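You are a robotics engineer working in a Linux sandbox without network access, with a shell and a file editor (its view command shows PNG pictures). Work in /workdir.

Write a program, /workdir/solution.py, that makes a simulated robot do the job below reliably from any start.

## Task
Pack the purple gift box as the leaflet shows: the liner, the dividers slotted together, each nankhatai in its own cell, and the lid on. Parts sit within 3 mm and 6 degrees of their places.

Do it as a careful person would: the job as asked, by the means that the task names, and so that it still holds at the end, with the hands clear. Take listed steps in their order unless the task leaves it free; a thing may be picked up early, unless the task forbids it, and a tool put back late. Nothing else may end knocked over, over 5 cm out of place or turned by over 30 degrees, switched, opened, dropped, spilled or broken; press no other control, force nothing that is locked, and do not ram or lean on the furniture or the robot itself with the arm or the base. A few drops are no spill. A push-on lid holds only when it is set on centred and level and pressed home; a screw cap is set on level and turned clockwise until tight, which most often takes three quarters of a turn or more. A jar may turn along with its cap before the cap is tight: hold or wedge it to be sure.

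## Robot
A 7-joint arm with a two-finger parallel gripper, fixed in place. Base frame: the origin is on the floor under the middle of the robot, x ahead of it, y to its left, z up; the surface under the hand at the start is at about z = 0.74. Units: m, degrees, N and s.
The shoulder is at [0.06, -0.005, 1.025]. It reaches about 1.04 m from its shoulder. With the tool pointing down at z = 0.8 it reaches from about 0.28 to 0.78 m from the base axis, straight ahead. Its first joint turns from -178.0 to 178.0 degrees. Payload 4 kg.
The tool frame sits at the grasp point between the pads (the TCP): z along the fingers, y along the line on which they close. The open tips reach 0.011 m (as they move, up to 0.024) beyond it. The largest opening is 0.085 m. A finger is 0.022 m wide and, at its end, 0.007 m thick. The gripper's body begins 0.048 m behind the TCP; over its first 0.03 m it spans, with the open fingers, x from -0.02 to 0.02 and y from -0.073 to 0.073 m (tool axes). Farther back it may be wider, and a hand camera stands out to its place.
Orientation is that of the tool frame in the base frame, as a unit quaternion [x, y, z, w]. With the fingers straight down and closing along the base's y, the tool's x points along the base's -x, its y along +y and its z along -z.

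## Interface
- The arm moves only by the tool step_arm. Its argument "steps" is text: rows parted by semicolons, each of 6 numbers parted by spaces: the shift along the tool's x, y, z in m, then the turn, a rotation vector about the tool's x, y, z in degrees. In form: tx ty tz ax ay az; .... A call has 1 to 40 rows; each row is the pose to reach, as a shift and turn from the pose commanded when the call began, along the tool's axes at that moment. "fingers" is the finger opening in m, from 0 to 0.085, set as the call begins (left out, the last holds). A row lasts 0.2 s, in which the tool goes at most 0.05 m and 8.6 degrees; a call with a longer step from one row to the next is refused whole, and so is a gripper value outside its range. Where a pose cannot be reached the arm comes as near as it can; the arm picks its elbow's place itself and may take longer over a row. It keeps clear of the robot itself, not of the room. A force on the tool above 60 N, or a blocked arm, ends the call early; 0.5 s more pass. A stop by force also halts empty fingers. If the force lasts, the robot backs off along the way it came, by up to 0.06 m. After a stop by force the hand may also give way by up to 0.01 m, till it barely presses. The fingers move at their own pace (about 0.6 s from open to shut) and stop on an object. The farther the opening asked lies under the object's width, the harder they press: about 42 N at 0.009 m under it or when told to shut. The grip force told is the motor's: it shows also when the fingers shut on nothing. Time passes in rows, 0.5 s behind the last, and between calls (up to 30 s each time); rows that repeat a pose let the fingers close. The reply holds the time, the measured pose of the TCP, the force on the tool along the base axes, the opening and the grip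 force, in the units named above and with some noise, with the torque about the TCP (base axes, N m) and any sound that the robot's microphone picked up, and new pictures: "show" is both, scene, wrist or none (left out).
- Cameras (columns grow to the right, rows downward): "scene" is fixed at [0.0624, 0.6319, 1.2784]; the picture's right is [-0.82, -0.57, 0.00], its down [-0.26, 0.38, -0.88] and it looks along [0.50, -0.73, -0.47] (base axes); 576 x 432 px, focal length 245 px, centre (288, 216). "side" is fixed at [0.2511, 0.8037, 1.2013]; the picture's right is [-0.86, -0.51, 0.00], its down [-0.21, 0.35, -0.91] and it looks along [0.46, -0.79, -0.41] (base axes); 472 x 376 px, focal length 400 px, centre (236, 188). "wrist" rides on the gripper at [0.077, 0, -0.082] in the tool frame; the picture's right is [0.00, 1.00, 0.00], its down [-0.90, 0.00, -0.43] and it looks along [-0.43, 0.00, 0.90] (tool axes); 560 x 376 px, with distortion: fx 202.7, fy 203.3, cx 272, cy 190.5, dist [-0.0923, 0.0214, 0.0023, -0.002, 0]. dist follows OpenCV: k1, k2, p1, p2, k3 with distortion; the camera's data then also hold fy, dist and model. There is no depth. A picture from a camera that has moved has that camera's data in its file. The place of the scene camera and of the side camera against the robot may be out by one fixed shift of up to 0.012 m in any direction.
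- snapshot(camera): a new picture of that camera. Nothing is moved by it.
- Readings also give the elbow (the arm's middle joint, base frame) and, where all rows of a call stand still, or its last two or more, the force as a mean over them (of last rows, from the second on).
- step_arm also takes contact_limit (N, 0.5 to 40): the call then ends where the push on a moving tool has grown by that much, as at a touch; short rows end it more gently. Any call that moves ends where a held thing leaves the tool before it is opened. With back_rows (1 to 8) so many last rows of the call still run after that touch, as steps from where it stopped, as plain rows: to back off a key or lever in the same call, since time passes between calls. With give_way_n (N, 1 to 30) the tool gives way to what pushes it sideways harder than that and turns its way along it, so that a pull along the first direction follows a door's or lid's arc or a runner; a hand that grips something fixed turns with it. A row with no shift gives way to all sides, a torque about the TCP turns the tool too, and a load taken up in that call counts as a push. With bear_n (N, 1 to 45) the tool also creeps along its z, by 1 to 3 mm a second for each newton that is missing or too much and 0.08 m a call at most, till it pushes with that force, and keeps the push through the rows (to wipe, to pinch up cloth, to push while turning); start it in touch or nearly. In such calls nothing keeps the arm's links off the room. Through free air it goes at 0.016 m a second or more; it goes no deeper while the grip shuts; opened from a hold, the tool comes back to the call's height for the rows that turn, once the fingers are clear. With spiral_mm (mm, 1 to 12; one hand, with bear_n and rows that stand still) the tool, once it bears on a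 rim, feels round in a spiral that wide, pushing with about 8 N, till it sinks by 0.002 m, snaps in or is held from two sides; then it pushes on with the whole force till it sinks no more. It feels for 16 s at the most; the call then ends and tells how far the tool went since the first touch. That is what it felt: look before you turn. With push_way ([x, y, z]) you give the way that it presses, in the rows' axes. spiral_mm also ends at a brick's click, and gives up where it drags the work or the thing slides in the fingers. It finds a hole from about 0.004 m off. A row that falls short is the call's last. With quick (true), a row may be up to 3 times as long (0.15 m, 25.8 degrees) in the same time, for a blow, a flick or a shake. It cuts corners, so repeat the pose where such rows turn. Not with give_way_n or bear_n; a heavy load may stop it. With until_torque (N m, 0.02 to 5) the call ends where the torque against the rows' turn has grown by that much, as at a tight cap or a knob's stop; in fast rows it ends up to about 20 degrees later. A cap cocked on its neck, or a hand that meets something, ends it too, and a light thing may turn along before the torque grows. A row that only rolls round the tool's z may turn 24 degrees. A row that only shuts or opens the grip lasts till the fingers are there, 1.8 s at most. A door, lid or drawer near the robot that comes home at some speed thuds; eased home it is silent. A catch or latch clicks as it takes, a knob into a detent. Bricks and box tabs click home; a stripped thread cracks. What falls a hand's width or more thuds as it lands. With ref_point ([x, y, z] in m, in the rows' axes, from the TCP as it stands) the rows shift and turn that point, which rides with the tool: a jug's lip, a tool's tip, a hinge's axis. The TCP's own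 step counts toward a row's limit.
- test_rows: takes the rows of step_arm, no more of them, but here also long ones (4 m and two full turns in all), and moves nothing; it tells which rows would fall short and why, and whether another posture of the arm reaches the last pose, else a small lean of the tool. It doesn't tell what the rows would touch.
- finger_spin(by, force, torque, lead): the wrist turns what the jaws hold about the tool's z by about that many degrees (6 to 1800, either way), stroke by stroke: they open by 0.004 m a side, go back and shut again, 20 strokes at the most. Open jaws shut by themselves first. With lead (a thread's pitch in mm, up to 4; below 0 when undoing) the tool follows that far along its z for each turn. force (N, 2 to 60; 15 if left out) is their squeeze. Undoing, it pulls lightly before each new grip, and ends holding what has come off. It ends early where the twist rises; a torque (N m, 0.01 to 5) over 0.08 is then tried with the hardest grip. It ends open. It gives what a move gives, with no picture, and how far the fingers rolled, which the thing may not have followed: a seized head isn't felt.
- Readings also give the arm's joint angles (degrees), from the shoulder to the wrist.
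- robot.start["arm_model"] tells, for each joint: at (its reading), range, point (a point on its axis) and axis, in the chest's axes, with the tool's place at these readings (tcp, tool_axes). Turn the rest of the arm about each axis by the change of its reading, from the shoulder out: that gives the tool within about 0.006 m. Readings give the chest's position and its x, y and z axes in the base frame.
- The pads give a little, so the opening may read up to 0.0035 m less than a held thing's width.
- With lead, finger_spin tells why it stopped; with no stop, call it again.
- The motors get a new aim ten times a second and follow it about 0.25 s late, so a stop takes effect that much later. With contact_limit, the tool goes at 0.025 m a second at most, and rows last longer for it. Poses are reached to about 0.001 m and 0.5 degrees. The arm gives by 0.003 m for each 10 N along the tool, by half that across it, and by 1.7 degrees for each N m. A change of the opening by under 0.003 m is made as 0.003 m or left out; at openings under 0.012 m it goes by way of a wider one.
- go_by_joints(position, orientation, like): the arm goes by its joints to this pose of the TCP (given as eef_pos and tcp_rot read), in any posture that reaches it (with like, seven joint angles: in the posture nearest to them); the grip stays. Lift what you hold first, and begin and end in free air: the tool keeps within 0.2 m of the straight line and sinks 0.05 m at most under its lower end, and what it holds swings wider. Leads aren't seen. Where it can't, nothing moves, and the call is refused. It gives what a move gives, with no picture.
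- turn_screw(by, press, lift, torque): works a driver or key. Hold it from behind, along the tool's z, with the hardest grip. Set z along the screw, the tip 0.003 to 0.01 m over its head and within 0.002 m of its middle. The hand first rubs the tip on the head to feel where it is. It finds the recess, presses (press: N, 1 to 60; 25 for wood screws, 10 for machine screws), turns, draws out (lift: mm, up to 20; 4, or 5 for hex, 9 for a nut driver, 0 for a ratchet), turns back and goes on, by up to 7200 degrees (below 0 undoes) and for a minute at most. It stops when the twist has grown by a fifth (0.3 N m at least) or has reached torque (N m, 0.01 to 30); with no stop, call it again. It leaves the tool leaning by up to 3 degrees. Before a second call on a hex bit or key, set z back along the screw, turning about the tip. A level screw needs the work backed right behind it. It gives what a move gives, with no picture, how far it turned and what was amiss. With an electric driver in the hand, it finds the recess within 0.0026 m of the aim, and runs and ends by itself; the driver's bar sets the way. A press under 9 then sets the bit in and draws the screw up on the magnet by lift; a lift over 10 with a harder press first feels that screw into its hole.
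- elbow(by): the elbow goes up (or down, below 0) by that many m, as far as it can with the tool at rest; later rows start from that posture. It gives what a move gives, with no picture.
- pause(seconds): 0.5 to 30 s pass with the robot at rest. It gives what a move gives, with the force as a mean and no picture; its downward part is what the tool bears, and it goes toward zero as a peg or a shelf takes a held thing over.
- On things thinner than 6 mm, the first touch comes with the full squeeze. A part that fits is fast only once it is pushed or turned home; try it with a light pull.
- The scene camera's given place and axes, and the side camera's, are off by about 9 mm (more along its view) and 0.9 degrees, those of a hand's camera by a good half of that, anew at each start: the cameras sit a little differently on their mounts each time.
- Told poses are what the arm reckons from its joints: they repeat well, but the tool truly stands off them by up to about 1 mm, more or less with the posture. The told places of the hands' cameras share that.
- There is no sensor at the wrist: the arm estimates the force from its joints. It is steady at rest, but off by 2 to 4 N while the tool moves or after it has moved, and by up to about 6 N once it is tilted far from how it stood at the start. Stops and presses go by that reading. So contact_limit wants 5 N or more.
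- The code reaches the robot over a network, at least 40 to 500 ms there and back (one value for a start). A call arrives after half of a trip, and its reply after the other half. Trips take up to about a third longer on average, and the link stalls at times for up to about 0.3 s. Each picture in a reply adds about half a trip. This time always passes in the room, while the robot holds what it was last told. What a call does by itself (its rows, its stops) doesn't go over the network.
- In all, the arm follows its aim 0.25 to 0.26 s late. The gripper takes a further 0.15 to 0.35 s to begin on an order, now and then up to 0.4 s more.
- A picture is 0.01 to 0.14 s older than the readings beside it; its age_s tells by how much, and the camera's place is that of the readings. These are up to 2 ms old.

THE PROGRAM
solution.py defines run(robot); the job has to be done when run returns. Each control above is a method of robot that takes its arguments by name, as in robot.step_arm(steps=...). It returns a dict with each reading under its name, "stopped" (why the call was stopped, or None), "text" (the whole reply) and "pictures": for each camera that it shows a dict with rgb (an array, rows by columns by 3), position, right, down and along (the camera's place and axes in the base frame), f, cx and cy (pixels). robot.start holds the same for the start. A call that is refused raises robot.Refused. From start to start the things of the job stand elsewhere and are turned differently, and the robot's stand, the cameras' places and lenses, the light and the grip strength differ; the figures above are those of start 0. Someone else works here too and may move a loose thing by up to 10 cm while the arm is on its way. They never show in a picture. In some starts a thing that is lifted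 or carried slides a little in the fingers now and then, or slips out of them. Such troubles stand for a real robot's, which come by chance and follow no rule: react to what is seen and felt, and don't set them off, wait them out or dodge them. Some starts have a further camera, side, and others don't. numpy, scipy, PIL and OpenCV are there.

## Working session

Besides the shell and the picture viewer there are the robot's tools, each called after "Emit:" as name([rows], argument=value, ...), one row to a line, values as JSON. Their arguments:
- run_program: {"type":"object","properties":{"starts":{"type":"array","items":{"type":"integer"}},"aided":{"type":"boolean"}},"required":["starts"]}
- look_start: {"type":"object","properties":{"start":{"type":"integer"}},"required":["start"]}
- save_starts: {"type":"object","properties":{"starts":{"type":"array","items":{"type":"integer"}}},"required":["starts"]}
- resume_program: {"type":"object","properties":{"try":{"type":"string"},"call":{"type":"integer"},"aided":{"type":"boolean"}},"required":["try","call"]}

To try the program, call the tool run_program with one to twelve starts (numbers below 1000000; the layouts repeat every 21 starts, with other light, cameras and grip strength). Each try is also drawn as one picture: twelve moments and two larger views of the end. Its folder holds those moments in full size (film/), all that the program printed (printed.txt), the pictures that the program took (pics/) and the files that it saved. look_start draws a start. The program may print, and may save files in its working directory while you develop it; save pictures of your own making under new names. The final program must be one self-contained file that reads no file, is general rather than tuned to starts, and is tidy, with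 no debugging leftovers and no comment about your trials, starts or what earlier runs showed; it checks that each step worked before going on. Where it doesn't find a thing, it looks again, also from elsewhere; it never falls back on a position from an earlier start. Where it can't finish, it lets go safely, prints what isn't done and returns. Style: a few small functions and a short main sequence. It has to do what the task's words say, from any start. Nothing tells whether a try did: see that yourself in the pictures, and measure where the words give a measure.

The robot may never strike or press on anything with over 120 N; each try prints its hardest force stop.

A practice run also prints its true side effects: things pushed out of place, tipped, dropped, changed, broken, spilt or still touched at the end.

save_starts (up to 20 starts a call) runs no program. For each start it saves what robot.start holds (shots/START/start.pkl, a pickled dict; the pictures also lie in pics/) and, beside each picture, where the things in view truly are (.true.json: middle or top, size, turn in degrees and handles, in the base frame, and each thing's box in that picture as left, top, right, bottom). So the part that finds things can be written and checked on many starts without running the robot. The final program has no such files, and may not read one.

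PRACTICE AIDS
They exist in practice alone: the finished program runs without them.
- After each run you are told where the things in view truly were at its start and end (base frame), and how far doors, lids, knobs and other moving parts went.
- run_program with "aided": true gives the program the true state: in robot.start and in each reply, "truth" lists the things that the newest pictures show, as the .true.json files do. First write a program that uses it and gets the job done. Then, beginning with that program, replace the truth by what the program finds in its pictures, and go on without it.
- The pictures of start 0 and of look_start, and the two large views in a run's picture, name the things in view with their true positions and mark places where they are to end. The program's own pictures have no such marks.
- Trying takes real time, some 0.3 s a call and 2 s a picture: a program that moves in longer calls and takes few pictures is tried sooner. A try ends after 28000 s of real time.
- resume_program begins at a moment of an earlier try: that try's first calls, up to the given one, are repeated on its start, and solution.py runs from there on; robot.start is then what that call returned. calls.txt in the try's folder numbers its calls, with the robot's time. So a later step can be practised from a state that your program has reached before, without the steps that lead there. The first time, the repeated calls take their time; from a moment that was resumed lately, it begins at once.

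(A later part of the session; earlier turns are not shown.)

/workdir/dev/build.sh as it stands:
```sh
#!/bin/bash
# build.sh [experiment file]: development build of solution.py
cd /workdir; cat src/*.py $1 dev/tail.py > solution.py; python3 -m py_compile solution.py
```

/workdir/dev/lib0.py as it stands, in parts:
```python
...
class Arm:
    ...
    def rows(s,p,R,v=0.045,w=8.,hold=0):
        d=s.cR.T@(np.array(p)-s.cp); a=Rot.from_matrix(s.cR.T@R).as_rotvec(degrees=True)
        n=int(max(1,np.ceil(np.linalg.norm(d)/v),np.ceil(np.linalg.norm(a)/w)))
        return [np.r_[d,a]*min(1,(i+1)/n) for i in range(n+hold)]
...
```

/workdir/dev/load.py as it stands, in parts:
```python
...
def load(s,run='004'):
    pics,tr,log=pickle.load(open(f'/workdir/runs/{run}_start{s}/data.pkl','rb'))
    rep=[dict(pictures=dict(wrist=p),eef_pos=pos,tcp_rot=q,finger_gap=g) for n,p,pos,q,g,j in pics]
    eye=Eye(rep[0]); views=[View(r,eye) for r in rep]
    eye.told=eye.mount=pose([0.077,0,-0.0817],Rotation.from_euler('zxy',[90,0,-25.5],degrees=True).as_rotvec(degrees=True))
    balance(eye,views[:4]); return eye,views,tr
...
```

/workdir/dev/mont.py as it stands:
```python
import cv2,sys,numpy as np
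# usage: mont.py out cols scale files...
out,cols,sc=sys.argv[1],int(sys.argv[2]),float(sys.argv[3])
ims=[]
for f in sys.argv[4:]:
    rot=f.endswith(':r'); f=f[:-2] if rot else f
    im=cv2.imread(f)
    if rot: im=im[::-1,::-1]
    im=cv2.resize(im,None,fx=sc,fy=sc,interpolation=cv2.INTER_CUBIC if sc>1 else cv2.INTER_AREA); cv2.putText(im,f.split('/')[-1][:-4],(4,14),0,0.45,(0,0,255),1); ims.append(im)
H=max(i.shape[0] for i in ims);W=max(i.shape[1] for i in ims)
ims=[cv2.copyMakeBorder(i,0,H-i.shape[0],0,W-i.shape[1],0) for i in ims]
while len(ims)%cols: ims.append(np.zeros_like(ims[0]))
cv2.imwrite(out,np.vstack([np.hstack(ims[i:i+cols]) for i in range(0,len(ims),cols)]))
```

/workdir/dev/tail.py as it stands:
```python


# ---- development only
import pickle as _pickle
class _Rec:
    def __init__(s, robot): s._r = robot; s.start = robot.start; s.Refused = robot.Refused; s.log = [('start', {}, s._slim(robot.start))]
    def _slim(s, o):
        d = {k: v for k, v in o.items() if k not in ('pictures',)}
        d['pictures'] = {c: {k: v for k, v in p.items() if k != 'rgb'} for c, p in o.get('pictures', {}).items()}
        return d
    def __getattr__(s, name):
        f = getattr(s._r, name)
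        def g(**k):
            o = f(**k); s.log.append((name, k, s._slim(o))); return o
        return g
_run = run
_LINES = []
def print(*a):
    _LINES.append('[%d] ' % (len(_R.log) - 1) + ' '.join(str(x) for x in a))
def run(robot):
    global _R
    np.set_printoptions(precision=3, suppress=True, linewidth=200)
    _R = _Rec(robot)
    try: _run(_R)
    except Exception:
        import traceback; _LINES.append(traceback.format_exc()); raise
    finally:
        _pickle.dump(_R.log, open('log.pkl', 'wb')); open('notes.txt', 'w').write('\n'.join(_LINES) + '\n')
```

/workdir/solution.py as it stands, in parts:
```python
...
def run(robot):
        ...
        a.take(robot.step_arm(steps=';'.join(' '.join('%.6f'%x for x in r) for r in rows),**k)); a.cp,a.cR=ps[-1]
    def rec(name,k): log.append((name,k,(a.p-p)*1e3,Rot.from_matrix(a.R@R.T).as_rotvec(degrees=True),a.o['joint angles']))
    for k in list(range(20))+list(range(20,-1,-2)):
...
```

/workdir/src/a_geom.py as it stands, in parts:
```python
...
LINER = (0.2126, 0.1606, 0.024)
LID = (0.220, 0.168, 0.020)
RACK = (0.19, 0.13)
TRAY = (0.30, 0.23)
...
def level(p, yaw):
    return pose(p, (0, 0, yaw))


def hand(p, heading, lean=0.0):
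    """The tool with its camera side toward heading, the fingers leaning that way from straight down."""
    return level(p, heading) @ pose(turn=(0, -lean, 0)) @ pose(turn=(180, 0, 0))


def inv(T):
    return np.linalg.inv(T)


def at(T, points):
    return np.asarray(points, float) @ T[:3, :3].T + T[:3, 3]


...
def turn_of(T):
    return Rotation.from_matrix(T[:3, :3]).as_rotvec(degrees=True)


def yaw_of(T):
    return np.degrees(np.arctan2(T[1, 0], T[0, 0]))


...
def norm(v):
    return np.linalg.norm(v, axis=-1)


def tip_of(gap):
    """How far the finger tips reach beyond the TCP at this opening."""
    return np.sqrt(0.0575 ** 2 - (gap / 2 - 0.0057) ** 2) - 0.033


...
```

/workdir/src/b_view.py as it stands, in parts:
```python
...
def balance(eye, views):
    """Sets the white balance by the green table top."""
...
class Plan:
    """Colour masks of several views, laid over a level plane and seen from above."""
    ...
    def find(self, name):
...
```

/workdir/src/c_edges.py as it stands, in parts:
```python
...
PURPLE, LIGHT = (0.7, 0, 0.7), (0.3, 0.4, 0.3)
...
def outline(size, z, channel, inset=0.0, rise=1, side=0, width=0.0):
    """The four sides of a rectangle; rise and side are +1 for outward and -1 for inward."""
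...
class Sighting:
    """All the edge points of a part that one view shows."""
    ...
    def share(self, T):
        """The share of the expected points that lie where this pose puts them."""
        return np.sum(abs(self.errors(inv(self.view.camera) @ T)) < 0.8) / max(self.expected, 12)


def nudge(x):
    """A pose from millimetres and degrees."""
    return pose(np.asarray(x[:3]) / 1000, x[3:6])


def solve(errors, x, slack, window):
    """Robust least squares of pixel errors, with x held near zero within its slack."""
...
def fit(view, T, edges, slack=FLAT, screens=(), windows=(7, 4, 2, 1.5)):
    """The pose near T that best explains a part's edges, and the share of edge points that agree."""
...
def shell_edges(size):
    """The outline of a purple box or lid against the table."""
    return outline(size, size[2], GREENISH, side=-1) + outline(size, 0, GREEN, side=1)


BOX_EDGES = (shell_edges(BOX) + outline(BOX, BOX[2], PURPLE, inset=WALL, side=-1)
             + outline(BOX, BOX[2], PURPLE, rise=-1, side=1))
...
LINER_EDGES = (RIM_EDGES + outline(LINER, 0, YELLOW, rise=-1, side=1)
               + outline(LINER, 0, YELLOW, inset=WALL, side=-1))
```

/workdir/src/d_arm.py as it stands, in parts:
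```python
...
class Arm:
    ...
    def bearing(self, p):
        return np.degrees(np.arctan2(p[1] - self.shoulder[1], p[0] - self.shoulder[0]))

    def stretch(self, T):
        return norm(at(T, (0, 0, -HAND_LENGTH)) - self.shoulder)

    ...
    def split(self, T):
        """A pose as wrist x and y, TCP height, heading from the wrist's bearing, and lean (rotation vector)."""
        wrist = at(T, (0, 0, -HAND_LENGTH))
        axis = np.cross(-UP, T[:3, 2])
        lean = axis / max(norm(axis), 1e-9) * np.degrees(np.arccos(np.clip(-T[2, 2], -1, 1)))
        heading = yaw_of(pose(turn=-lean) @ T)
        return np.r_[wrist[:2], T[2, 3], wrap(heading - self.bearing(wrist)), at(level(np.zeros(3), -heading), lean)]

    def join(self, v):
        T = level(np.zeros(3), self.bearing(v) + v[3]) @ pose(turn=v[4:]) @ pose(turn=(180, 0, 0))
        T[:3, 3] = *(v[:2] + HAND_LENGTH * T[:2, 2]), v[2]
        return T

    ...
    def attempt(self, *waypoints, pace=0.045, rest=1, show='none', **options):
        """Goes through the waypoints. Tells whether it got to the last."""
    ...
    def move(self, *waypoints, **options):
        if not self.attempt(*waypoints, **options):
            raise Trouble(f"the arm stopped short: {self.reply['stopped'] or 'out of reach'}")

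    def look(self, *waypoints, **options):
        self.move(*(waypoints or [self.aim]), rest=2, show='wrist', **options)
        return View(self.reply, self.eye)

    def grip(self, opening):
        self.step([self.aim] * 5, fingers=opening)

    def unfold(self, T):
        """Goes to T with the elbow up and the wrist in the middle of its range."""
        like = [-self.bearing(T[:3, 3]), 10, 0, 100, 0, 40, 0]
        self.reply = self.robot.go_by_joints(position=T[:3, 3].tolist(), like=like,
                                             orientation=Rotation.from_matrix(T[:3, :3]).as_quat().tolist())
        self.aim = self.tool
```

View /workdir/v/m_scene0.png

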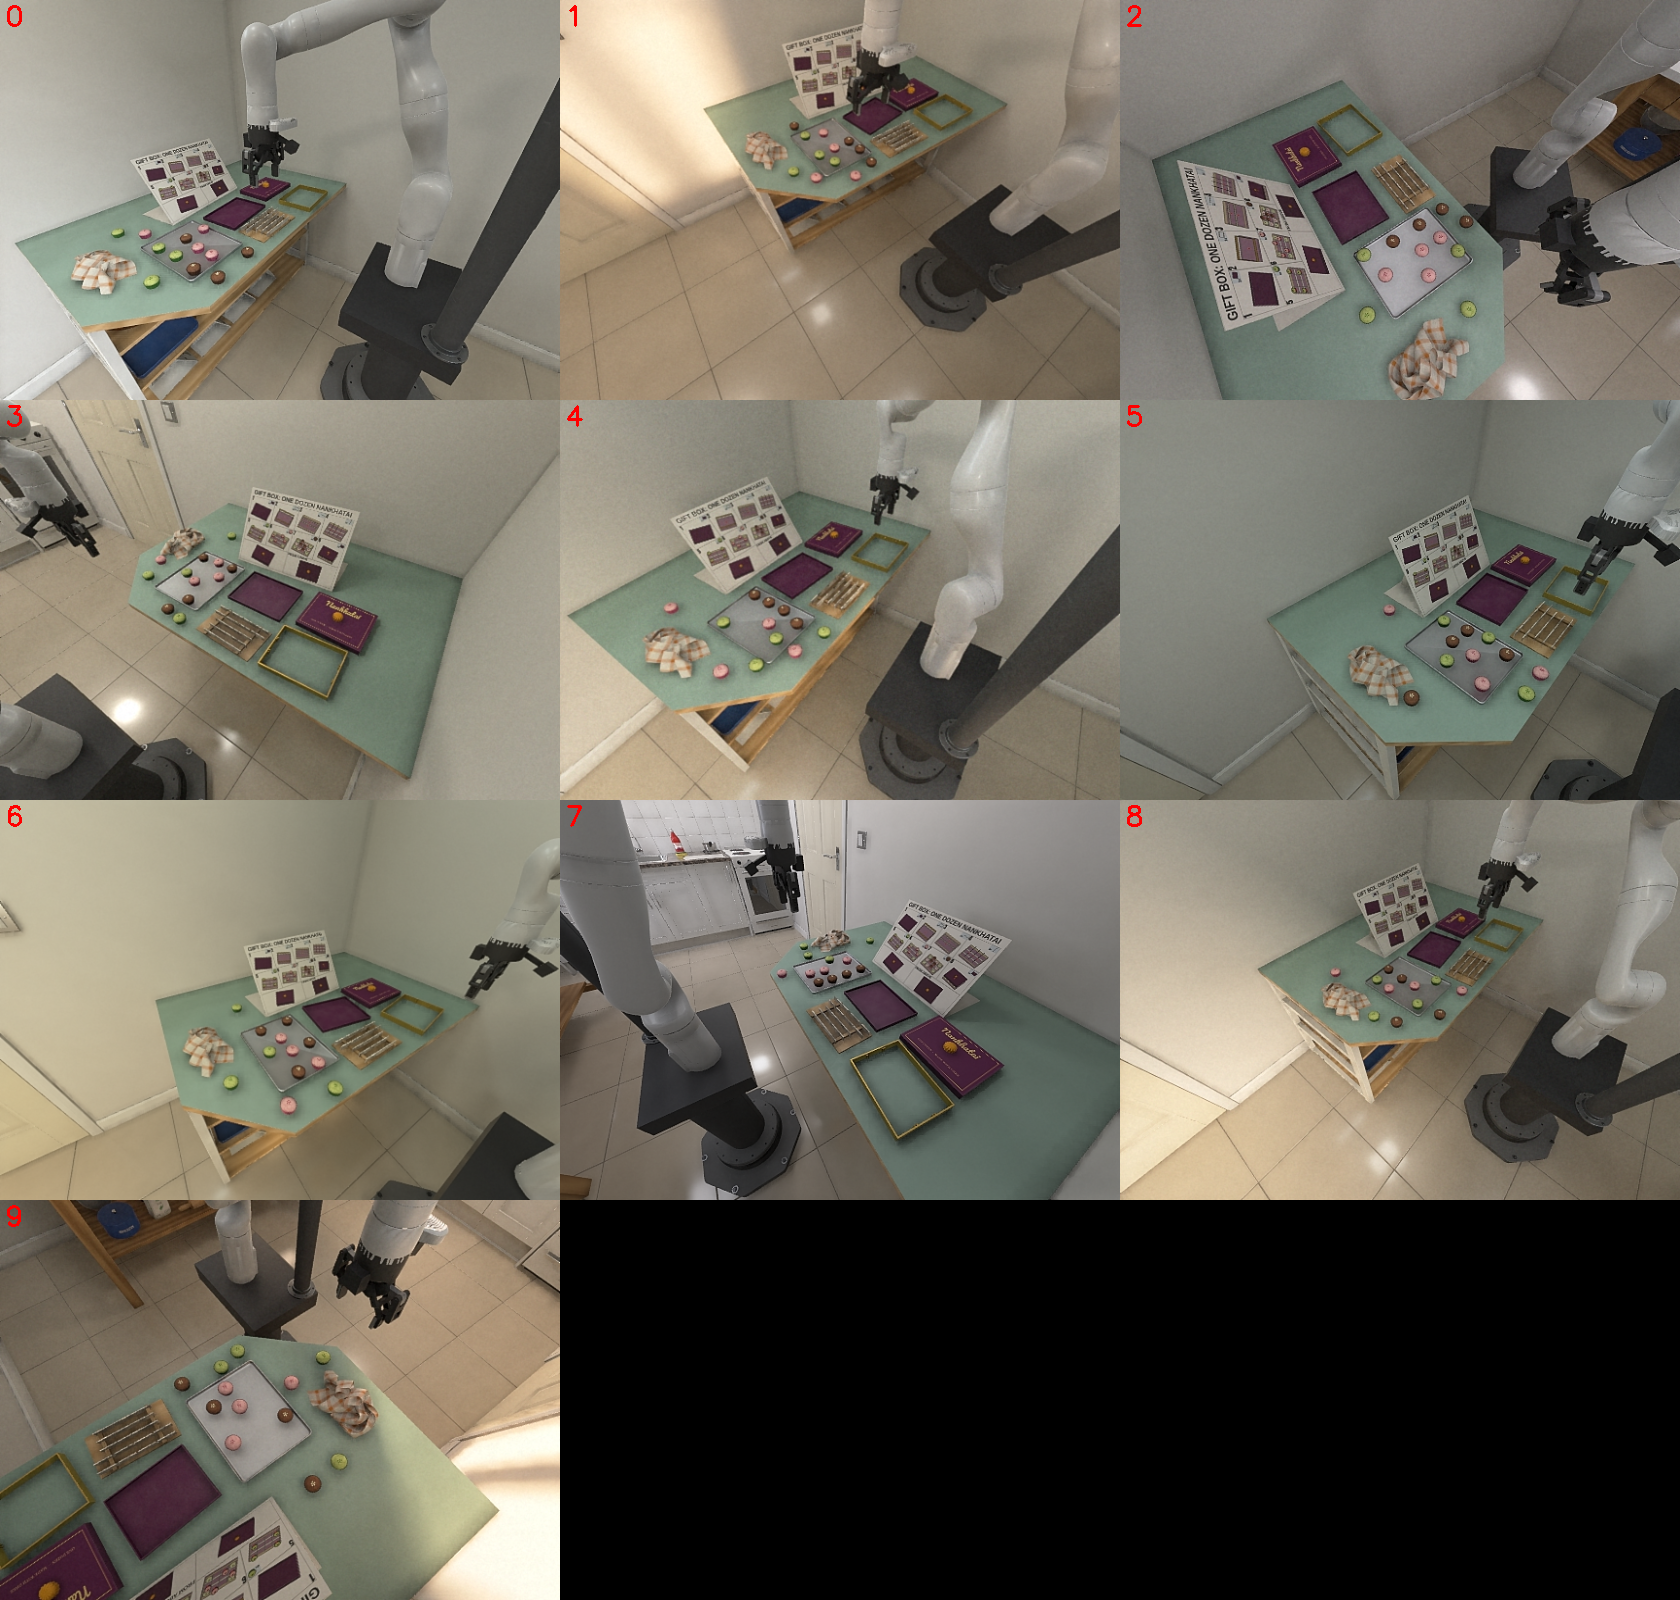

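```bash
cd /workdir && sed -i 's/^LID = (0.220, 0.168, 0.020)/LID = (0.220, 0.168, 0.023)/; s/^RACK = (0.19, 0.13)/RACK = (0.21, 0.14)/' src/a_geom.py && python3 - <<'E'
import pickle,numpy as np
st=pickle.load(open('/workdir/shots/0/start.pkl','rb')); print(st.keys()); print(st['arm_model'])
E
cat >> src/c_edges.py <<'E'
LID_LINE = outline((0.2, 0.1483), LID[2], LIGHT, width=0.0012)
LID_EDGES = shell_edges(LID) + LID_LINE


def calibrate(eye, views, parts):
    """Refines the camera's mount from views of parts (pose, edges) on the table.
    Gives the parts' poses and the share of edge points that agree."""
    x = np.zeros(7 + 3 * len(parts))
    slack = np.r_[30, 30, 30, 3, 3, 3, 3, [30, 30, 10] * len(parts)]
    tools = [view.tool for view in views]

    def poses(x):
        return [T @ nudge([dx, dy, x[6], 0, 0, yaw]) for (T, _), (dx, dy, yaw) in zip(parts, x[7:].reshape(-1, 3))]

    def errors(x):
        mount, placed = eye.told @ nudge(x), poses(x)
        return np.concatenate([s.errors(inv(tool @ mount) @ T)
                               for tool, row in zip(tools, sightings) for s, T in zip(row, placed)])

    for window in (12, 8, 5, 3, 2, 1.5):
        sightings = [[Sighting(view, T, edges, window) for T, (_, edges) in zip(poses(x), parts)] for view in views]
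        x = solve(errors, x, slack, window)
        eye.mount = eye.told @ nudge(x)
    return poses(x), min(row[0].share(poses(x)[0]) for row in sightings)
E
cat > dev/e1.py <<'E'

def run(robot):
    arm=Arm(robot)
    def polar(r,az,z): return np.r_[arm.shoulder[:2]+r*np.array([np.cos(np.radians(az)),np.sin(np.radians(az))]),z]
    arm.unfold(hand(polar(0.43,60,1.1),60,32))
    views=[arm.look(hand(polar(0.43,az,1.1),az,32)) for az in (60,20,-20)]
    print('joints',arm.reply['joint angles'])
    balance(arm.eye,views)
    plan=Plan(views,(0.6,0.1),0.72,0.752,0.004)
    box,liner,lid,rack=[plan.find(n) for n in ('box','liner','lid','rack')]
    for T in (box,liner,lid,rack): print(T[:3,3],yaw_of(T))
    az=arm.bearing(box[:3,3]); r=min(norm(box[:2,3]-arm.shoulder[:2]),0.72)
    F=level(polar(r,az,0),az)
    views=[arm.look(hand(at(F,p),az+h,l)) for p,h,l in (((-0.08,0,0.89),-100,0),((-0.04,-0.04,0.88),-50,25),((-0.01,0,0.86),0,30),((-0.07,0,0.89),0,0),((-0.04,0.04,0.88),50,25),((-0.08,0,0.89),100,0))]
    (box,liner),share=calibrate(arm.eye,views,[(box,BOX_EDGES),(liner,LINER_EDGES)])
    print('cal',share,(inv(arm.eye.told)@arm.eye.mount)[:3,3]*1e3,box[:3,3],yaw_of(box))
    import pickle; pickle.dump((arm.eye,box,liner,lid,rack),open('state.pkl','wb'))
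    # cupcake profile
    c=np.array([0.652,0.260,0.744]); h=arm.bearing(c)
    arm.grip(0.056)
    arm.look(hand(c+(0,0,0.1),h)); arm.look(hand(c+(0,0,0.06),h))
    for tip in (0.026,0.024,0.022,0.020,0.018,0.015,0.010):
        arm.move(hand(c+(0,0,tip+tip_of(0.042)),h),pace=0.02)
        out=[]
        for g in (0.0402,0.037,0.034,0.031):
            arm.grip(g); out.append((g,arm.gap,arm.reply['finger_force']))
            if arm.reply['finger_force']>2.5: break
        print('tip',tip,arm.tool[2,3],out)
        if tip==0.018: arm.look()
        arm.grip(0.056)
    arm.move(hand(c+(0,0,0.12),h)); arm.grip(0.07)
    # knob
    k=lid[:3,3].copy(); h=arm.bearing(k)
    v=arm.look(hand(at(level(k,h),(-0.06,0,0.14)),h,25)); lid,sh=fit(v,lid,LID_EDGES,windows=(12,7,4,2,1.5)); print('lid',lid[:3,3],yaw_of(lid),sh)
    k=lid[:3,3].copy()
    for lean,dx,dz in ((25,-0.03,0.09),(40,-0.04,0.07),(55,-0.05,0.06),(65,-0.07,0.06),(25,0,0.09)):
        t0=arm.reply['time']; arm.look(hand(at(level(k,h),(dx,0,dz)),h,lean)); print('lean',lean,arm.reply['time']-t0,arm.reply['joint angles'],arm.reply['elbow'])
    for tip in (0.026,0.022,0.018,0.014,0.010,0.006):
        arm.move(hand(k+(0,0,0.023+tip+tip_of(0.03)),h,18),pace=0.02)
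        arm.grip(0.0); print('knob tip',tip,arm.tool[2,3],arm.gap,arm.reply['finger_force']); arm.grip(0.05)
    arm.move(hand(k+(0,0,0.13),h,18))
    # far reach
    c=np.array([0.98,0.367,0.74]); h=arm.bearing(c)
    for lean,dx,dz in ((10,-0.35,0.16),(30,-0.25,0.14),(45,-0.15,0.12),(55,-0.08,0.08),(62,-0.04,0.07),(62,-0.012,0.06),(20,-0.4,0.14),(0,-0.4,0.14)):
        t0=arm.reply['time']; T=hand(at(level(c,h),(dx,0,dz)),h,lean); ok=arm.attempt(T,rest=2,show='wrist'); print('far',lean,ok,'%.3f'%arm.stretch(T),'%.1f'%(arm.reply['time']-t0),arm.reply['joint angles'],arm.reply['elbow'],(inv(T)@arm.tool)[:3,3]*1e3,turn_of(inv(T)@arm.tool))
E
dev/build.sh dev/e1.py
```

```text
dict_keys(['stopped', 'text', 'time', 'eef_pos', 'tcp_rot', 'wrist_force', 'ft_torque', 'finger_gap', 'finger_force', 'joint angles', 'elbow', 'chest position', 'chest axes', 'pictures', 'arm_model'])
{'at': [-4.18, 17.45, -35.97, 90.95, 10.5, 75.04, 146.75], 'range': [[-175.0, 175.0], [-126.0, 126.0], [-175.0, 175.0], [2.0, 145.0], [-175.0, 175.0], [-117.0, 117.0], [-175.0, 175.0]], 'point': [[0.06, 0.0, -0.1284], [0.0596, -0.0054, 0.0], [0.1221, -0.0163, 0.2007], [0.1818, -0.0155, 0.4025], [0.3469, 0.1003, 0.3498], [0.4324, 0.1566, 0.3224], [0.4322, 0.1567, 0.1549]], 'axis': [[0.0, 0.0, 1.0], [0.0728, 0.9973, 0.0], [-0.299, 0.0218, -0.954], [-0.5, 0.848, 0.1761], [-0.8077, -0.5299, 0.2585], [-0.5485, 0.8361, 0.0], [0.0004, 0.0002, 1.0]], 'slides': [False, False, False, False, False, False, False], 'tcp': [0.4322, 0.1567, 0.0129], 'tool_axes': [[-1.0, -0.0004, 0.0004], [-0.0004, 1.0, -0.0002], [-0.0004, -0.0002, -1.0]]}
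```

Emit:
run_program(starts=[0])

```text
start 0: the program crashed; ended at 32 s after 10 calls; force stops 0; side effects: none; picture: runs/006_start0/film.png
truly, at the start (base frame, m): gift box middle [0.728, -0.001, 0.748], turned -85.0 degrees; gold liner middle [0.55, -0.29, 0.752], turned -87.0 degrees; long divider middle [0.608, -0.007, 0.755], turned -90.0 degrees; long divider middle [0.582, -0.007, 0.755], turned -90.0 degrees; short divider middle [0.556, -0.007, 0.755], turned -90.0 degrees; short divider middle [0.53, -0.006, 0.755], turned -90.0 degrees; short divider middle [0.504, -0.006, 0.755], turned -90.0 degrees; pistachio nankhatai middle [0.98, 0.367, 0.754], turned 56.0 degrees; pistachio nankhatai middle [0.677, 0.327, 0.758], turned 120.0 degrees; pistachio nankhatai middle [0.761, 0.335, 0.758], turned -176.0 degrees; pistachio nankhatai middle [0.639, 0.432, 0.754], turned -171.0 degrees; rose nankhatai middle [0.584, 0.26, 0.758], turned -90.0 degrees; rose nankhatai middle [0.652, 0.26, 0.758], turned -90.0 degrees; rose nankhatai middle [0.728, 0.173, 0.758], turned -35.0 degrees; rose nankhatai middle [0.889, 0.313, 0.754], turned -59.0 degrees; cocoa nankhatai middle [0.58, 0.334, 0.758], turned 20.0 degrees
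truly, at the end (base frame, m): gift box middle [0.728, -0.001, 0.748], turned -85.0 degrees; gold liner middle [0.55, -0.29, 0.752], turned -87.0 degrees; long divider middle [0.608, -0.007, 0.755], turned -90.0 degrees; long divider middle [0.582, -0.007, 0.755], turned -90.0 degrees; short divider middle [0.556, -0.007, 0.755], turned -90.0 degrees; short divider middle [0.53, -0.006, 0.755], turned -90.0 degrees; short divider middle [0.504, -0.006, 0.755], turned -90.0 degrees; pistachio nankhatai middle [0.98, 0.367, 0.754], turned 56.0 degrees; pistachio nankhatai middle [0.677, 0.327, 0.758], turned 120.0 degrees; pistachio nankhatai middle [0.761, 0.335, 0.758], turned -176.0 degrees; pistachio nankhatai middle [0.639, 0.432, 0.754], turned -171.0 degrees; rose nankhatai middle [0.584, 0.26, 0.758], turned -90.0 degrees; rose nankhatai middle [0.652, 0.26, 0.758], turned -90.0 degrees; rose nankhatai middle [0.728, 0.173, 0.758], turned -35.0 degrees; rose nankhatai middle [0.889, 0.313, 0.754], turned -59.0 degrees; cocoa nankhatai middle [0.58, 0.334, 0.758], turned 20.0 degrees
Traceback (most recent call last):
  File "solution.py", line 566, in run
    try: _run(_R)
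         ~~~~^^^^
  File "solution.py", line 514, in run
    import pickle; pickle.dump((arm.eye,box,liner,lid,rack),open('state.pkl','wb'))
                   ~~~~~~~~~~~^^^^^^^^^^^^^^^^^^^^^^^^^^^^^^^^^^^^^^^^^^^^^^^^^^^^^
_pickle.PicklingError: Can't pickle <class '<run_path>.Eye'>: import of module '<run_path>' failed
```

```bash
cd /workdir && sed -i 's/pickle.dump((arm.eye,box/pickle.dump((vars(arm.eye),box/' dev/e1.py && dev/build.sh dev/e1.py; cat runs/006_start0/notes.txt | head
```

```text
[4] joints [-35.7, -4.6, -13.2, 109.5, -2.9, 43.3, 3.8]
[4] [0.724 0.    0.74 ] 92.99999999999999
[4] [ 0.548 -0.292  0.74 ] 92.99999999999999
[4] [ 0.772 -0.272  0.74 ] 89.99999999999999
[4] [ 0.544 -0.008  0.74 ] 89.99999999999999
[10] cal 0.9255813953488372 [-2.209 -1.569  4.971] [ 0.728 -0.001  0.74 ] 94.51700428816686
Traceback (most recent call last):
  File "solution.py", line 566, in run
    try: _run(_R)
         ~~~~^^^^
```

Emit:
run_program(starts=[0])

```text
start 0: the program crashed; ended at 131 s after 66 calls; force stops 0; side effects: none; picture: runs/007_start0/film.png
truly, at the start (base frame, m): gift box middle [0.728, -0.001, 0.748], turned -85.0 degrees; gold liner middle [0.55, -0.29, 0.752], turned -87.0 degrees; long divider middle [0.608, -0.007, 0.755], turned -90.0 degrees; long divider middle [0.582, -0.007, 0.755], turned -90.0 degrees; short divider middle [0.556, -0.007, 0.755], turned -90.0 degrees; short divider middle [0.53, -0.006, 0.755], turned -90.0 degrees; short divider middle [0.504, -0.006, 0.755], turned -90.0 degrees; pistachio nankhatai middle [0.98, 0.367, 0.754], turned 56.0 degrees; pistachio nankhatai middle [0.677, 0.327, 0.758], turned 120.0 degrees; pistachio nankhatai middle [0.761, 0.335, 0.758],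 turned -176.0 degrees; pistachio nankhatai middle [0.639, 0.432, 0.754], turned -171.0 degrees; rose nankhatai middle [0.584, 0.26, 0.758], turned -90.0 degrees; rose nankhatai middle [0.652, 0.26, 0.758], turned -90.0 degrees; rose nankhatai middle [0.728, 0.173, 0.758], turned -35.0 degrees; rose nankhatai middle [0.889, 0.313, 0.754], turned -59.0 degrees; cocoa nankhatai middle [0.58, 0.334, 0.758], turned 20.0 degrees
truly, at the end (base frame, m): gift box middle [0.728, -0.001, 0.748], turned -85.0 degrees; gold liner middle [0.55, -0.29, 0.752], turned -87.0 degrees; long divider middle [0.608, -0.007, 0.755], turned -90.0 degrees; long divider middle [0.582, -0.007, 0.755], turned -90.0 degrees; short divider middle [0.556, -0.007, 0.755], turned -90.0 degrees; short divider middle [0.53, -0.006, 0.755], turned -90.0 degrees; short divider middle [0.504, -0.006, 0.755], turned -90.0 degrees; pistachio nankhatai middle [0.98, 0.367, 0.754], turned 56.0 degrees; pistachio nankhatai middle [0.677, 0.327, 0.758], turned 120.0 degrees; pistachio nankhatai middle [0.761, 0.335, 0.758], turned -176.0 degrees; pistachio nankhatai middle [0.639, 0.432, 0.754], turned -171.0 degrees; rose nankhatai middle [0.584, 0.26, 0.758], turned -90.0 degrees; rose nankhatai middle [0.652, 0.261, 0.758], turned -91.0 degrees; rose nankhatai middle [0.728, 0.173, 0.758], turned -35.0 degrees; rose nankhatai middle [0.889, 0.313, 0.754], turned -59.0 degrees; cocoa nankhatai middle [0.58, 0.334, 0.758], turned 20.0 degrees
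Traceback (most recent call last):
  File "solution.py", line 566, in run
    try: _run(_R)
         ~~~~^^^^
  File "solution.py", line 536, in run
    arm.move(hand(k+(0,0,0.023+tip+tip_of(0.03)),h,18),pace=0.02)
    ~~~~~~~~^^^^^^^^^^^^^^^^^^^^^^^^^^^^^^^^^^^^^^^^^^^^^^^^^^^^^
  File "solution.py", line 483, in move
    raise Trouble(f"the arm stopped short: {self.reply['stopped'] or 'out of reach'}")
<run_path>.Trouble: the arm stopped short: out of reach
```

```bash
cd /workdir && cat runs/007_start0/notes.txt; python3 dev/mont.py v/a.png 4 0.85 runs/007_start0/pics/*_wrist.png
```

```text
[4] joints [-36.4, -4.6, -13.6, 109.5, -3.4, 43.3, 4.3]
[4] [0.728 0.    0.74 ] 92.99999999999999
[4] [ 0.548 -0.292  0.74 ] 92.99999999999999
[4] [ 0.772 -0.276  0.74 ] 89.99999999999999
[4] [ 0.544 -0.008  0.74 ] 89.99999999999999
[10] cal 0.9302325581395349 [-1.844 -1.369  4.636] [ 0.728 -0.001  0.74 ] 94.52685308070593
[18] tip 0.026 0.7922 [(0.0402, 0.0399, 0.1), (0.037, 0.0372, 0.0), (0.034, 0.034, 0.0), (0.031, 0.0313, 0.1)]
[24] tip 0.024 0.791 [(0.0402, 0.0399, 0.0), (0.037, 0.0372, 0.0), (0.034, 0.034, 0.1), (0.031, 0.0313, 0.1)]
[30] tip 0.022 0.7896 [(0.0402, 0.0399, 0.0), (0.037, 0.0372, 0.0), (0.034, 0.0343, 0.9), (0.031, 0.0316, 0.0)]
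[35] tip 0.02 0.787 [(0.0402, 0.0405, 0.2), (0.037, 0.0372, 0.1), (0.034, 0.0355, 2.6)]
[40] tip 0.018 0.7854 [(0.0402, 0.0399, 0.0), (0.037, 0.0384, 2.5), (0.034, 0.0376, 11.5)]
[44] tip 0.015 0.7811 [(0.0402, 0.0417, 2.6)]
[47] tip 0.01 0.7761 [(0.0402, 0.0417, 2.7)]
[51] lid [ 0.77  -0.273  0.74 ] 90.11032242986252 1.0
[52] lean 25 1.5999999999999943 [-30.3, 54.1, -18.7, 70.0, 26.2, 34.1, -17.0] [0.3499, -0.176, 1.2729]
[53] lean 40 1.7000000000000028 [-20.3, 50.3, 1.5, 90.9, 34.0, -1.7, -34.5] [0.3621, -0.117, 1.293]
[54] lean 55 1.7000000000000028 [-7.8, 55.8, 20.2, 105.0, 13.9, -36.0, -26.0] [0.405, -0.0529, 1.2591]
[55] lean 65 1.4000000000000057 [-5.9, 60.9, 22.3, 112.6, 5.9, -56.9, -22.4] [0.4261, -0.0439, 1.2269]
[56] lean 25 2.799999999999997 [-29.8, 58.4, -20.4, 60.7, 26.7, 39.5, -15.6] [0.367, -0.1831, 1.2472]
[58] knob tip 0.026 0.8132 0.0 33.7
[61] knob tip 0.022 0.8088 0.0 31.8
[64] knob tip 0.018 0.8086 0.0 31.9
Traceback (most recent call last):
  File "solution.py", line 566, in run
    try: _run(_R)
         ~~~~^^^^
  File "solution.py", line 536, in run
    arm.move(hand(k+(0,0,0.023+tip+tip_of(0.03)),h,18),pace=0.02)
    ~~~~~~~~^^^^^^^^^^^^^^^^^^^^^^^^^^^^^^^^^^^^^^^^^^^^^^^^^^^^^
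  File "solution.py", line 483, in move
    raise Trouble(f"the arm stopped short: {self.reply['stopped'] or 'out of reach'}")
<run_path>.Trouble: the arm stopped short: out of reach
```

```bash
cd /workdir && cat > dev/showlog.py <<'E'
import pickle,sys,glob,numpy as np
from scipy.spatial.transform import Rotation as R
d=glob.glob(f'/workdir/runs/{sys.argv[1]}*')[0]; log=pickle.load(open(d+'/log.pkl','rb'))
a,b=int(sys.argv[2]),int(sys.argv[3])
for i in range(a,min(b+1,len(log))):
    n,k,o=log[i]; rows=k.get('steps','').split(';')
    print(i,n[:4],len(rows),' '.join('%.1f'%(float(v)*(1000 if j<3 else 1)) for j,v in enumerate(rows[-1].split())),{x:(round(v,4) if isinstance(v,float) else v) for x,v in k.items() if x not in('steps','show')},'t',o.get('time'),o.get('eef_pos'),'F',o.get('wrist_force'),'gap',o.get('finger_gap'),o.get('finger_force'),o['stopped'] or '', o.get('joint angles') if 'j' in sys.argv[4:] else '')
    if 't' in sys.argv[4:]: print('   ',o['text'].split('\ntime')[0][:400])
E
python3 dev/showlog.py 007 56 66 t; python3 - <<'E'
import pickle
log=pickle.load(open('/workdir/runs/007_start0/log.pkl','rb')); print(log[-1][2]['text'])
E
```

```text
56 step 7 56.7 -0.2 50.9 -0.0 -40.0 -0.0 {} t 113.7 [0.7694, -0.2729, 0.8303] F [0.5, 0.0, -0.1] gap 0.07 0.1  
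    time: 113.7
eef_pos: [0.7694, -0.2729, 0.8303]
tcp_rot: [0.96, -0.177, 0.214, 0.04]
wrist_force: [0.5, 0.0, -0.1]
mean force: [0.33, 0.48, 0.07]
ft_torque: [0.09, 0.12, -0.17]
finger_gap: 0.07
finger_force: 0.1
joint angles: [-29.8, 58.4, -20.4, 60.7, 26.7, 39.5, -15.6]
elbow: [0.367, -0.1831, 1.2472]
joints allow a turn about the tool's z of: [200.0, -210.0]
chest position: [0.0, -0.0001, 1.0248]
57 step 2 -7.2 -0.1 15.8 0.0 -7.0 -0.0 {} t 114.8 [0.7699, -0.2728, 0.8133] F [0.2, -0.4, 0.3] gap 0.07 0.1  
    time: 114.8
eef_pos: [0.7699, -0.2728, 0.8133]
tcp_rot: [0.971, -0.18, 0.154, 0.03]
wrist_force: [0.2, -0.4, 0.3]
ft_torque: [0.14, 0.04, 0.0]
finger_gap: 0.07
finger_force: 0.1
joint angles: [-27.5, 63.5, -18.4, 48.9, 21.0, 51.8, -9.9]
elbow: [0.391, -0.1782, 1.2141]
joints allow a turn about the tool's z of: [190.0, -200.0]
chest position: [0.0, -0.0001, 1.0248]
chest axes: [[1.0, 0.0, 0.0], [0.
58 step 5 0.0 0.0 0.0 0.0 -0.0 0.0 {'fingers': 0.0} t 117.1 [0.7697, -0.2729, 0.8132] F [0.2, -0.4, 0.3] gap 0.0 33.7  
    time: 117.1
eef_pos: [0.7697, -0.2729, 0.8132]
tcp_rot: [0.971, -0.179, 0.155, 0.03]
wrist_force: [0.2, -0.4, 0.3]
mean force: [0.17, -0.32, 0.29]
ft_torque: [0.13, 0.03, 0.0]
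finger_gap: 0.0
finger_force: 33.7
joint angles: [-27.5, 63.5, -18.4, 48.9, 21.0, 51.8, -9.9]
elbow: [0.3908, -0.1781, 1.2151]
joints allow a turn about the tool's z of: [190.0, -200.0]
chest position: [0.0, -0.0001, 1.0248]
59 step 5 0.0 0.0 0.0 0.0 -0.0 0.0 {'fingers': 0.05} t 119.1 [0.7697, -0.2729, 0.8132] F [0.2, -0.3, 0.3] gap 0.0508 0.0  
    time: 119.1
eef_pos: [0.7697, -0.2729, 0.8132]
tcp_rot: [0.971, -0.179, 0.155, 0.03]
wrist_force: [0.2, -0.3, 0.3]
mean force: [0.18, -0.33, 0.3]
ft_torque: [0.13, 0.03, -0.02]
finger_gap: 0.0508
finger_force: 0.0
joint angles: [-27.5, 63.5, -18.4, 48.9, 21.0, 51.8, -9.9]
elbow: [0.3908, -0.1781, 1.2151]
joints allow a turn about the tool's z of: [190.0, -200.0]
chest position: [0.0, -0.0001, 1.02
60 step 2 -1.2 -0.1 4.1 0.1 -0.1 -0.1 {} t 120.1 [0.7696, -0.2729, 0.8088] F [1.8, -2.1, 0.2] gap 0.0508 0.0  
    time: 120.1
eef_pos: [0.7696, -0.2729, 0.8088]
tcp_rot: [0.971, -0.18, 0.154, 0.03]
wrist_force: [1.8, -2.1, 0.2]
ft_torque: [0.37, 0.28, 0.02]
finger_gap: 0.0508
finger_force: 0.0
joint angles: [-27.5, 63.7, -18.3, 49.2, 21.1, 51.3, -10.0]
elbow: [0.3911, -0.1789, 1.213]
joints allow a turn about the tool's z of: [190.0, -200.0]
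chest position: [0.0, -0.0001, 1.0248]
chest axes: [[1.0, 0.0, 0.0],
61 step 5 0.0 0.0 0.0 0.0 -0.0 0.0 {'fingers': 0.0} t 122.3 [0.7697, -0.273, 0.8088] F [2.8, -0.6, 0.1] gap 0.0 31.8  
    time: 122.3
eef_pos: [0.7697, -0.273, 0.8088]
tcp_rot: [0.971, -0.18, 0.152, 0.028]
wrist_force: [2.8, -0.6, 0.1]
mean force: [2.5, -0.87, 0.05]
ft_torque: [0.18, 0.48, -0.12]
finger_gap: 0.0
finger_force: 31.8
joint angles: [-27.6, 64.0, -18.5, 48.5, 20.8, 52.0, -9.7]
elbow: [0.392, -0.1799, 1.2108]
joints allow a turn about the tool's z of: [190.0, -200.0]
chest position: [0.0, -0.0001, 1.0248]

62 step 5 -0.0 -0.0 0.0 0.0 -0.0 -0.0 {'fingers': 0.05} t 124.4 [0.7698, -0.273, 0.8093] F [2.6, -0.7, -0.9] gap 0.0503 0.0  
    time: 124.4
eef_pos: [0.7698, -0.273, 0.8093]
tcp_rot: [0.971, -0.18, 0.153, 0.028]
wrist_force: [2.6, -0.7, -0.9]
mean force: [2.65, -0.68, -0.76]
ft_torque: [0.2, 0.42, -0.07]
finger_gap: 0.0503
finger_force: 0.0
joint angles: [-27.6, 64.0, -18.5, 48.5, 20.8, 52.0, -9.6]
elbow: [0.392, -0.1799, 1.2108]
joints allow a turn about the tool's z of: [190.0, -200.0]
chest position: [0.0, -0.0001, 1.02
63 step 2 -1.2 -0.1 4.0 0.0 0.1 -0.1 {} t 125.4 [0.77, -0.2732, 0.8045] F [1.7, -0.6, -0.6] gap 0.0503 0.0  
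    time: 125.4
eef_pos: [0.77, -0.2732, 0.8045]
tcp_rot: [0.972, -0.176, 0.153, 0.027]
wrist_force: [1.7, -0.6, -0.6]
ft_torque: [0.22, 0.34, -0.11]
finger_gap: 0.0503
finger_force: 0.0
joint angles: [-27.7, 64.3, -18.6, 48.7, 20.9, 51.4, -9.1]
elbow: [0.392, -0.181, 1.209]
joints allow a turn about the tool's z of: [190.0, -200.0]
chest position: [0.0, -0.0001, 1.0248]
chest axes: [[1.0, 0.0, 0.0], 
64 step 5 0.0 0.0 0.0 -0.0 0.0 -0.0 {'fingers': 0.0} t 127.6 [0.7706, -0.2743, 0.8086] F [0.9, -0.9, 3.5] gap 0.0 31.9  
    time: 127.6
eef_pos: [0.7706, -0.2743, 0.8086]
tcp_rot: [0.972, -0.176, 0.155, 0.028]
wrist_force: [0.9, -0.9, 3.5]
mean force: [1.09, -0.87, 2.51]
ft_torque: [0.17, 0.31, -0.21]
finger_gap: 0.0
finger_force: 31.9
joint angles: [-27.7, 64.0, -18.6, 48.6, 20.9, 51.6, -9.1]
elbow: [0.391, -0.181, 1.2109]
joints allow a turn about the tool's z of: [190.0, -200.0]
chest position: [-0.0001, -0.0001, 1.
65 step 5 0.0 -0.0 0.0 -0.0 0.0 -0.0 {'fingers': 0.05} t 130.4 [0.7704, -0.2743, 0.8089] F [1.5, 0.1, -1.6] gap 0.05 0.0  
    time: 130.4
eef_pos: [0.7704, -0.2743, 0.8089]
tcp_rot: [0.972, -0.176, 0.155, 0.028]
wrist_force: [1.5, 0.1, -1.6]
mean force: [1.52, -0.06, -1.36]
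ft_torque: [0.08, 0.26, -0.18]
finger_gap: 0.05
finger_force: 0.0
joint angles: [-27.7, 64.0, -18.6, 48.7, 20.8, 51.6, -9.1]
elbow: [0.391, -0.181, 1.2109]
joints allow a turn about the tool's z of: [190.0, -200.0]
chest position: [0.0, -0.0001, 1.024
66 step 2 -3.4 -1.1 7.2 -0.1 -0.1 0.3 {} t 131.3 [0.7696, -0.2709, 0.7964] F [1.2, -0.9, -1.0] gap 0.05 0.1  
    time: 131.3
eef_pos: [0.7696, -0.2709, 0.7964]
tcp_rot: [0.971, -0.18, 0.154, 0.029]
wrist_force: [1.2, -0.9, -1.0]
ft_torque: [0.11, 0.26, -0.19]
finger_gap: 0.05
finger_force: 0.1
joint angles: [-27.4, 64.6, -18.0, 49.6, 20.9, 50.2, -10.1]
elbow: [0.3942, -0.1792, 1.207]
joints allow a turn about the tool's z of: [190.0, -200.0]
chest position: [0.0, -0.0001, 1.0248]
chest axes: [[1.0, 0.0, 0.0]
time: 131.3
eef_pos: [0.7696, -0.2709, 0.7964]
tcp_rot: [0.971, -0.18, 0.154, 0.029]
wrist_force: [1.2, -0.9, -1.0]
ft_torque: [0.11, 0.26, -0.19]
finger_gap: 0.05
finger_force: 0.1
joint angles: [-27.4, 64.6, -18.0, 49.6, 20.9, 50.2, -10.1]
elbow: [0.3942, -0.1792, 1.207]
joints allow a turn about the tool's z of: [190.0, -200.0]
chest position: [0.0, -0.0001, 1.0248]
chest axes: [[1.0, 0.0, 0.0], [0.0, 1.0, 0.0], [0.0, 0.0, 1.0]]
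```

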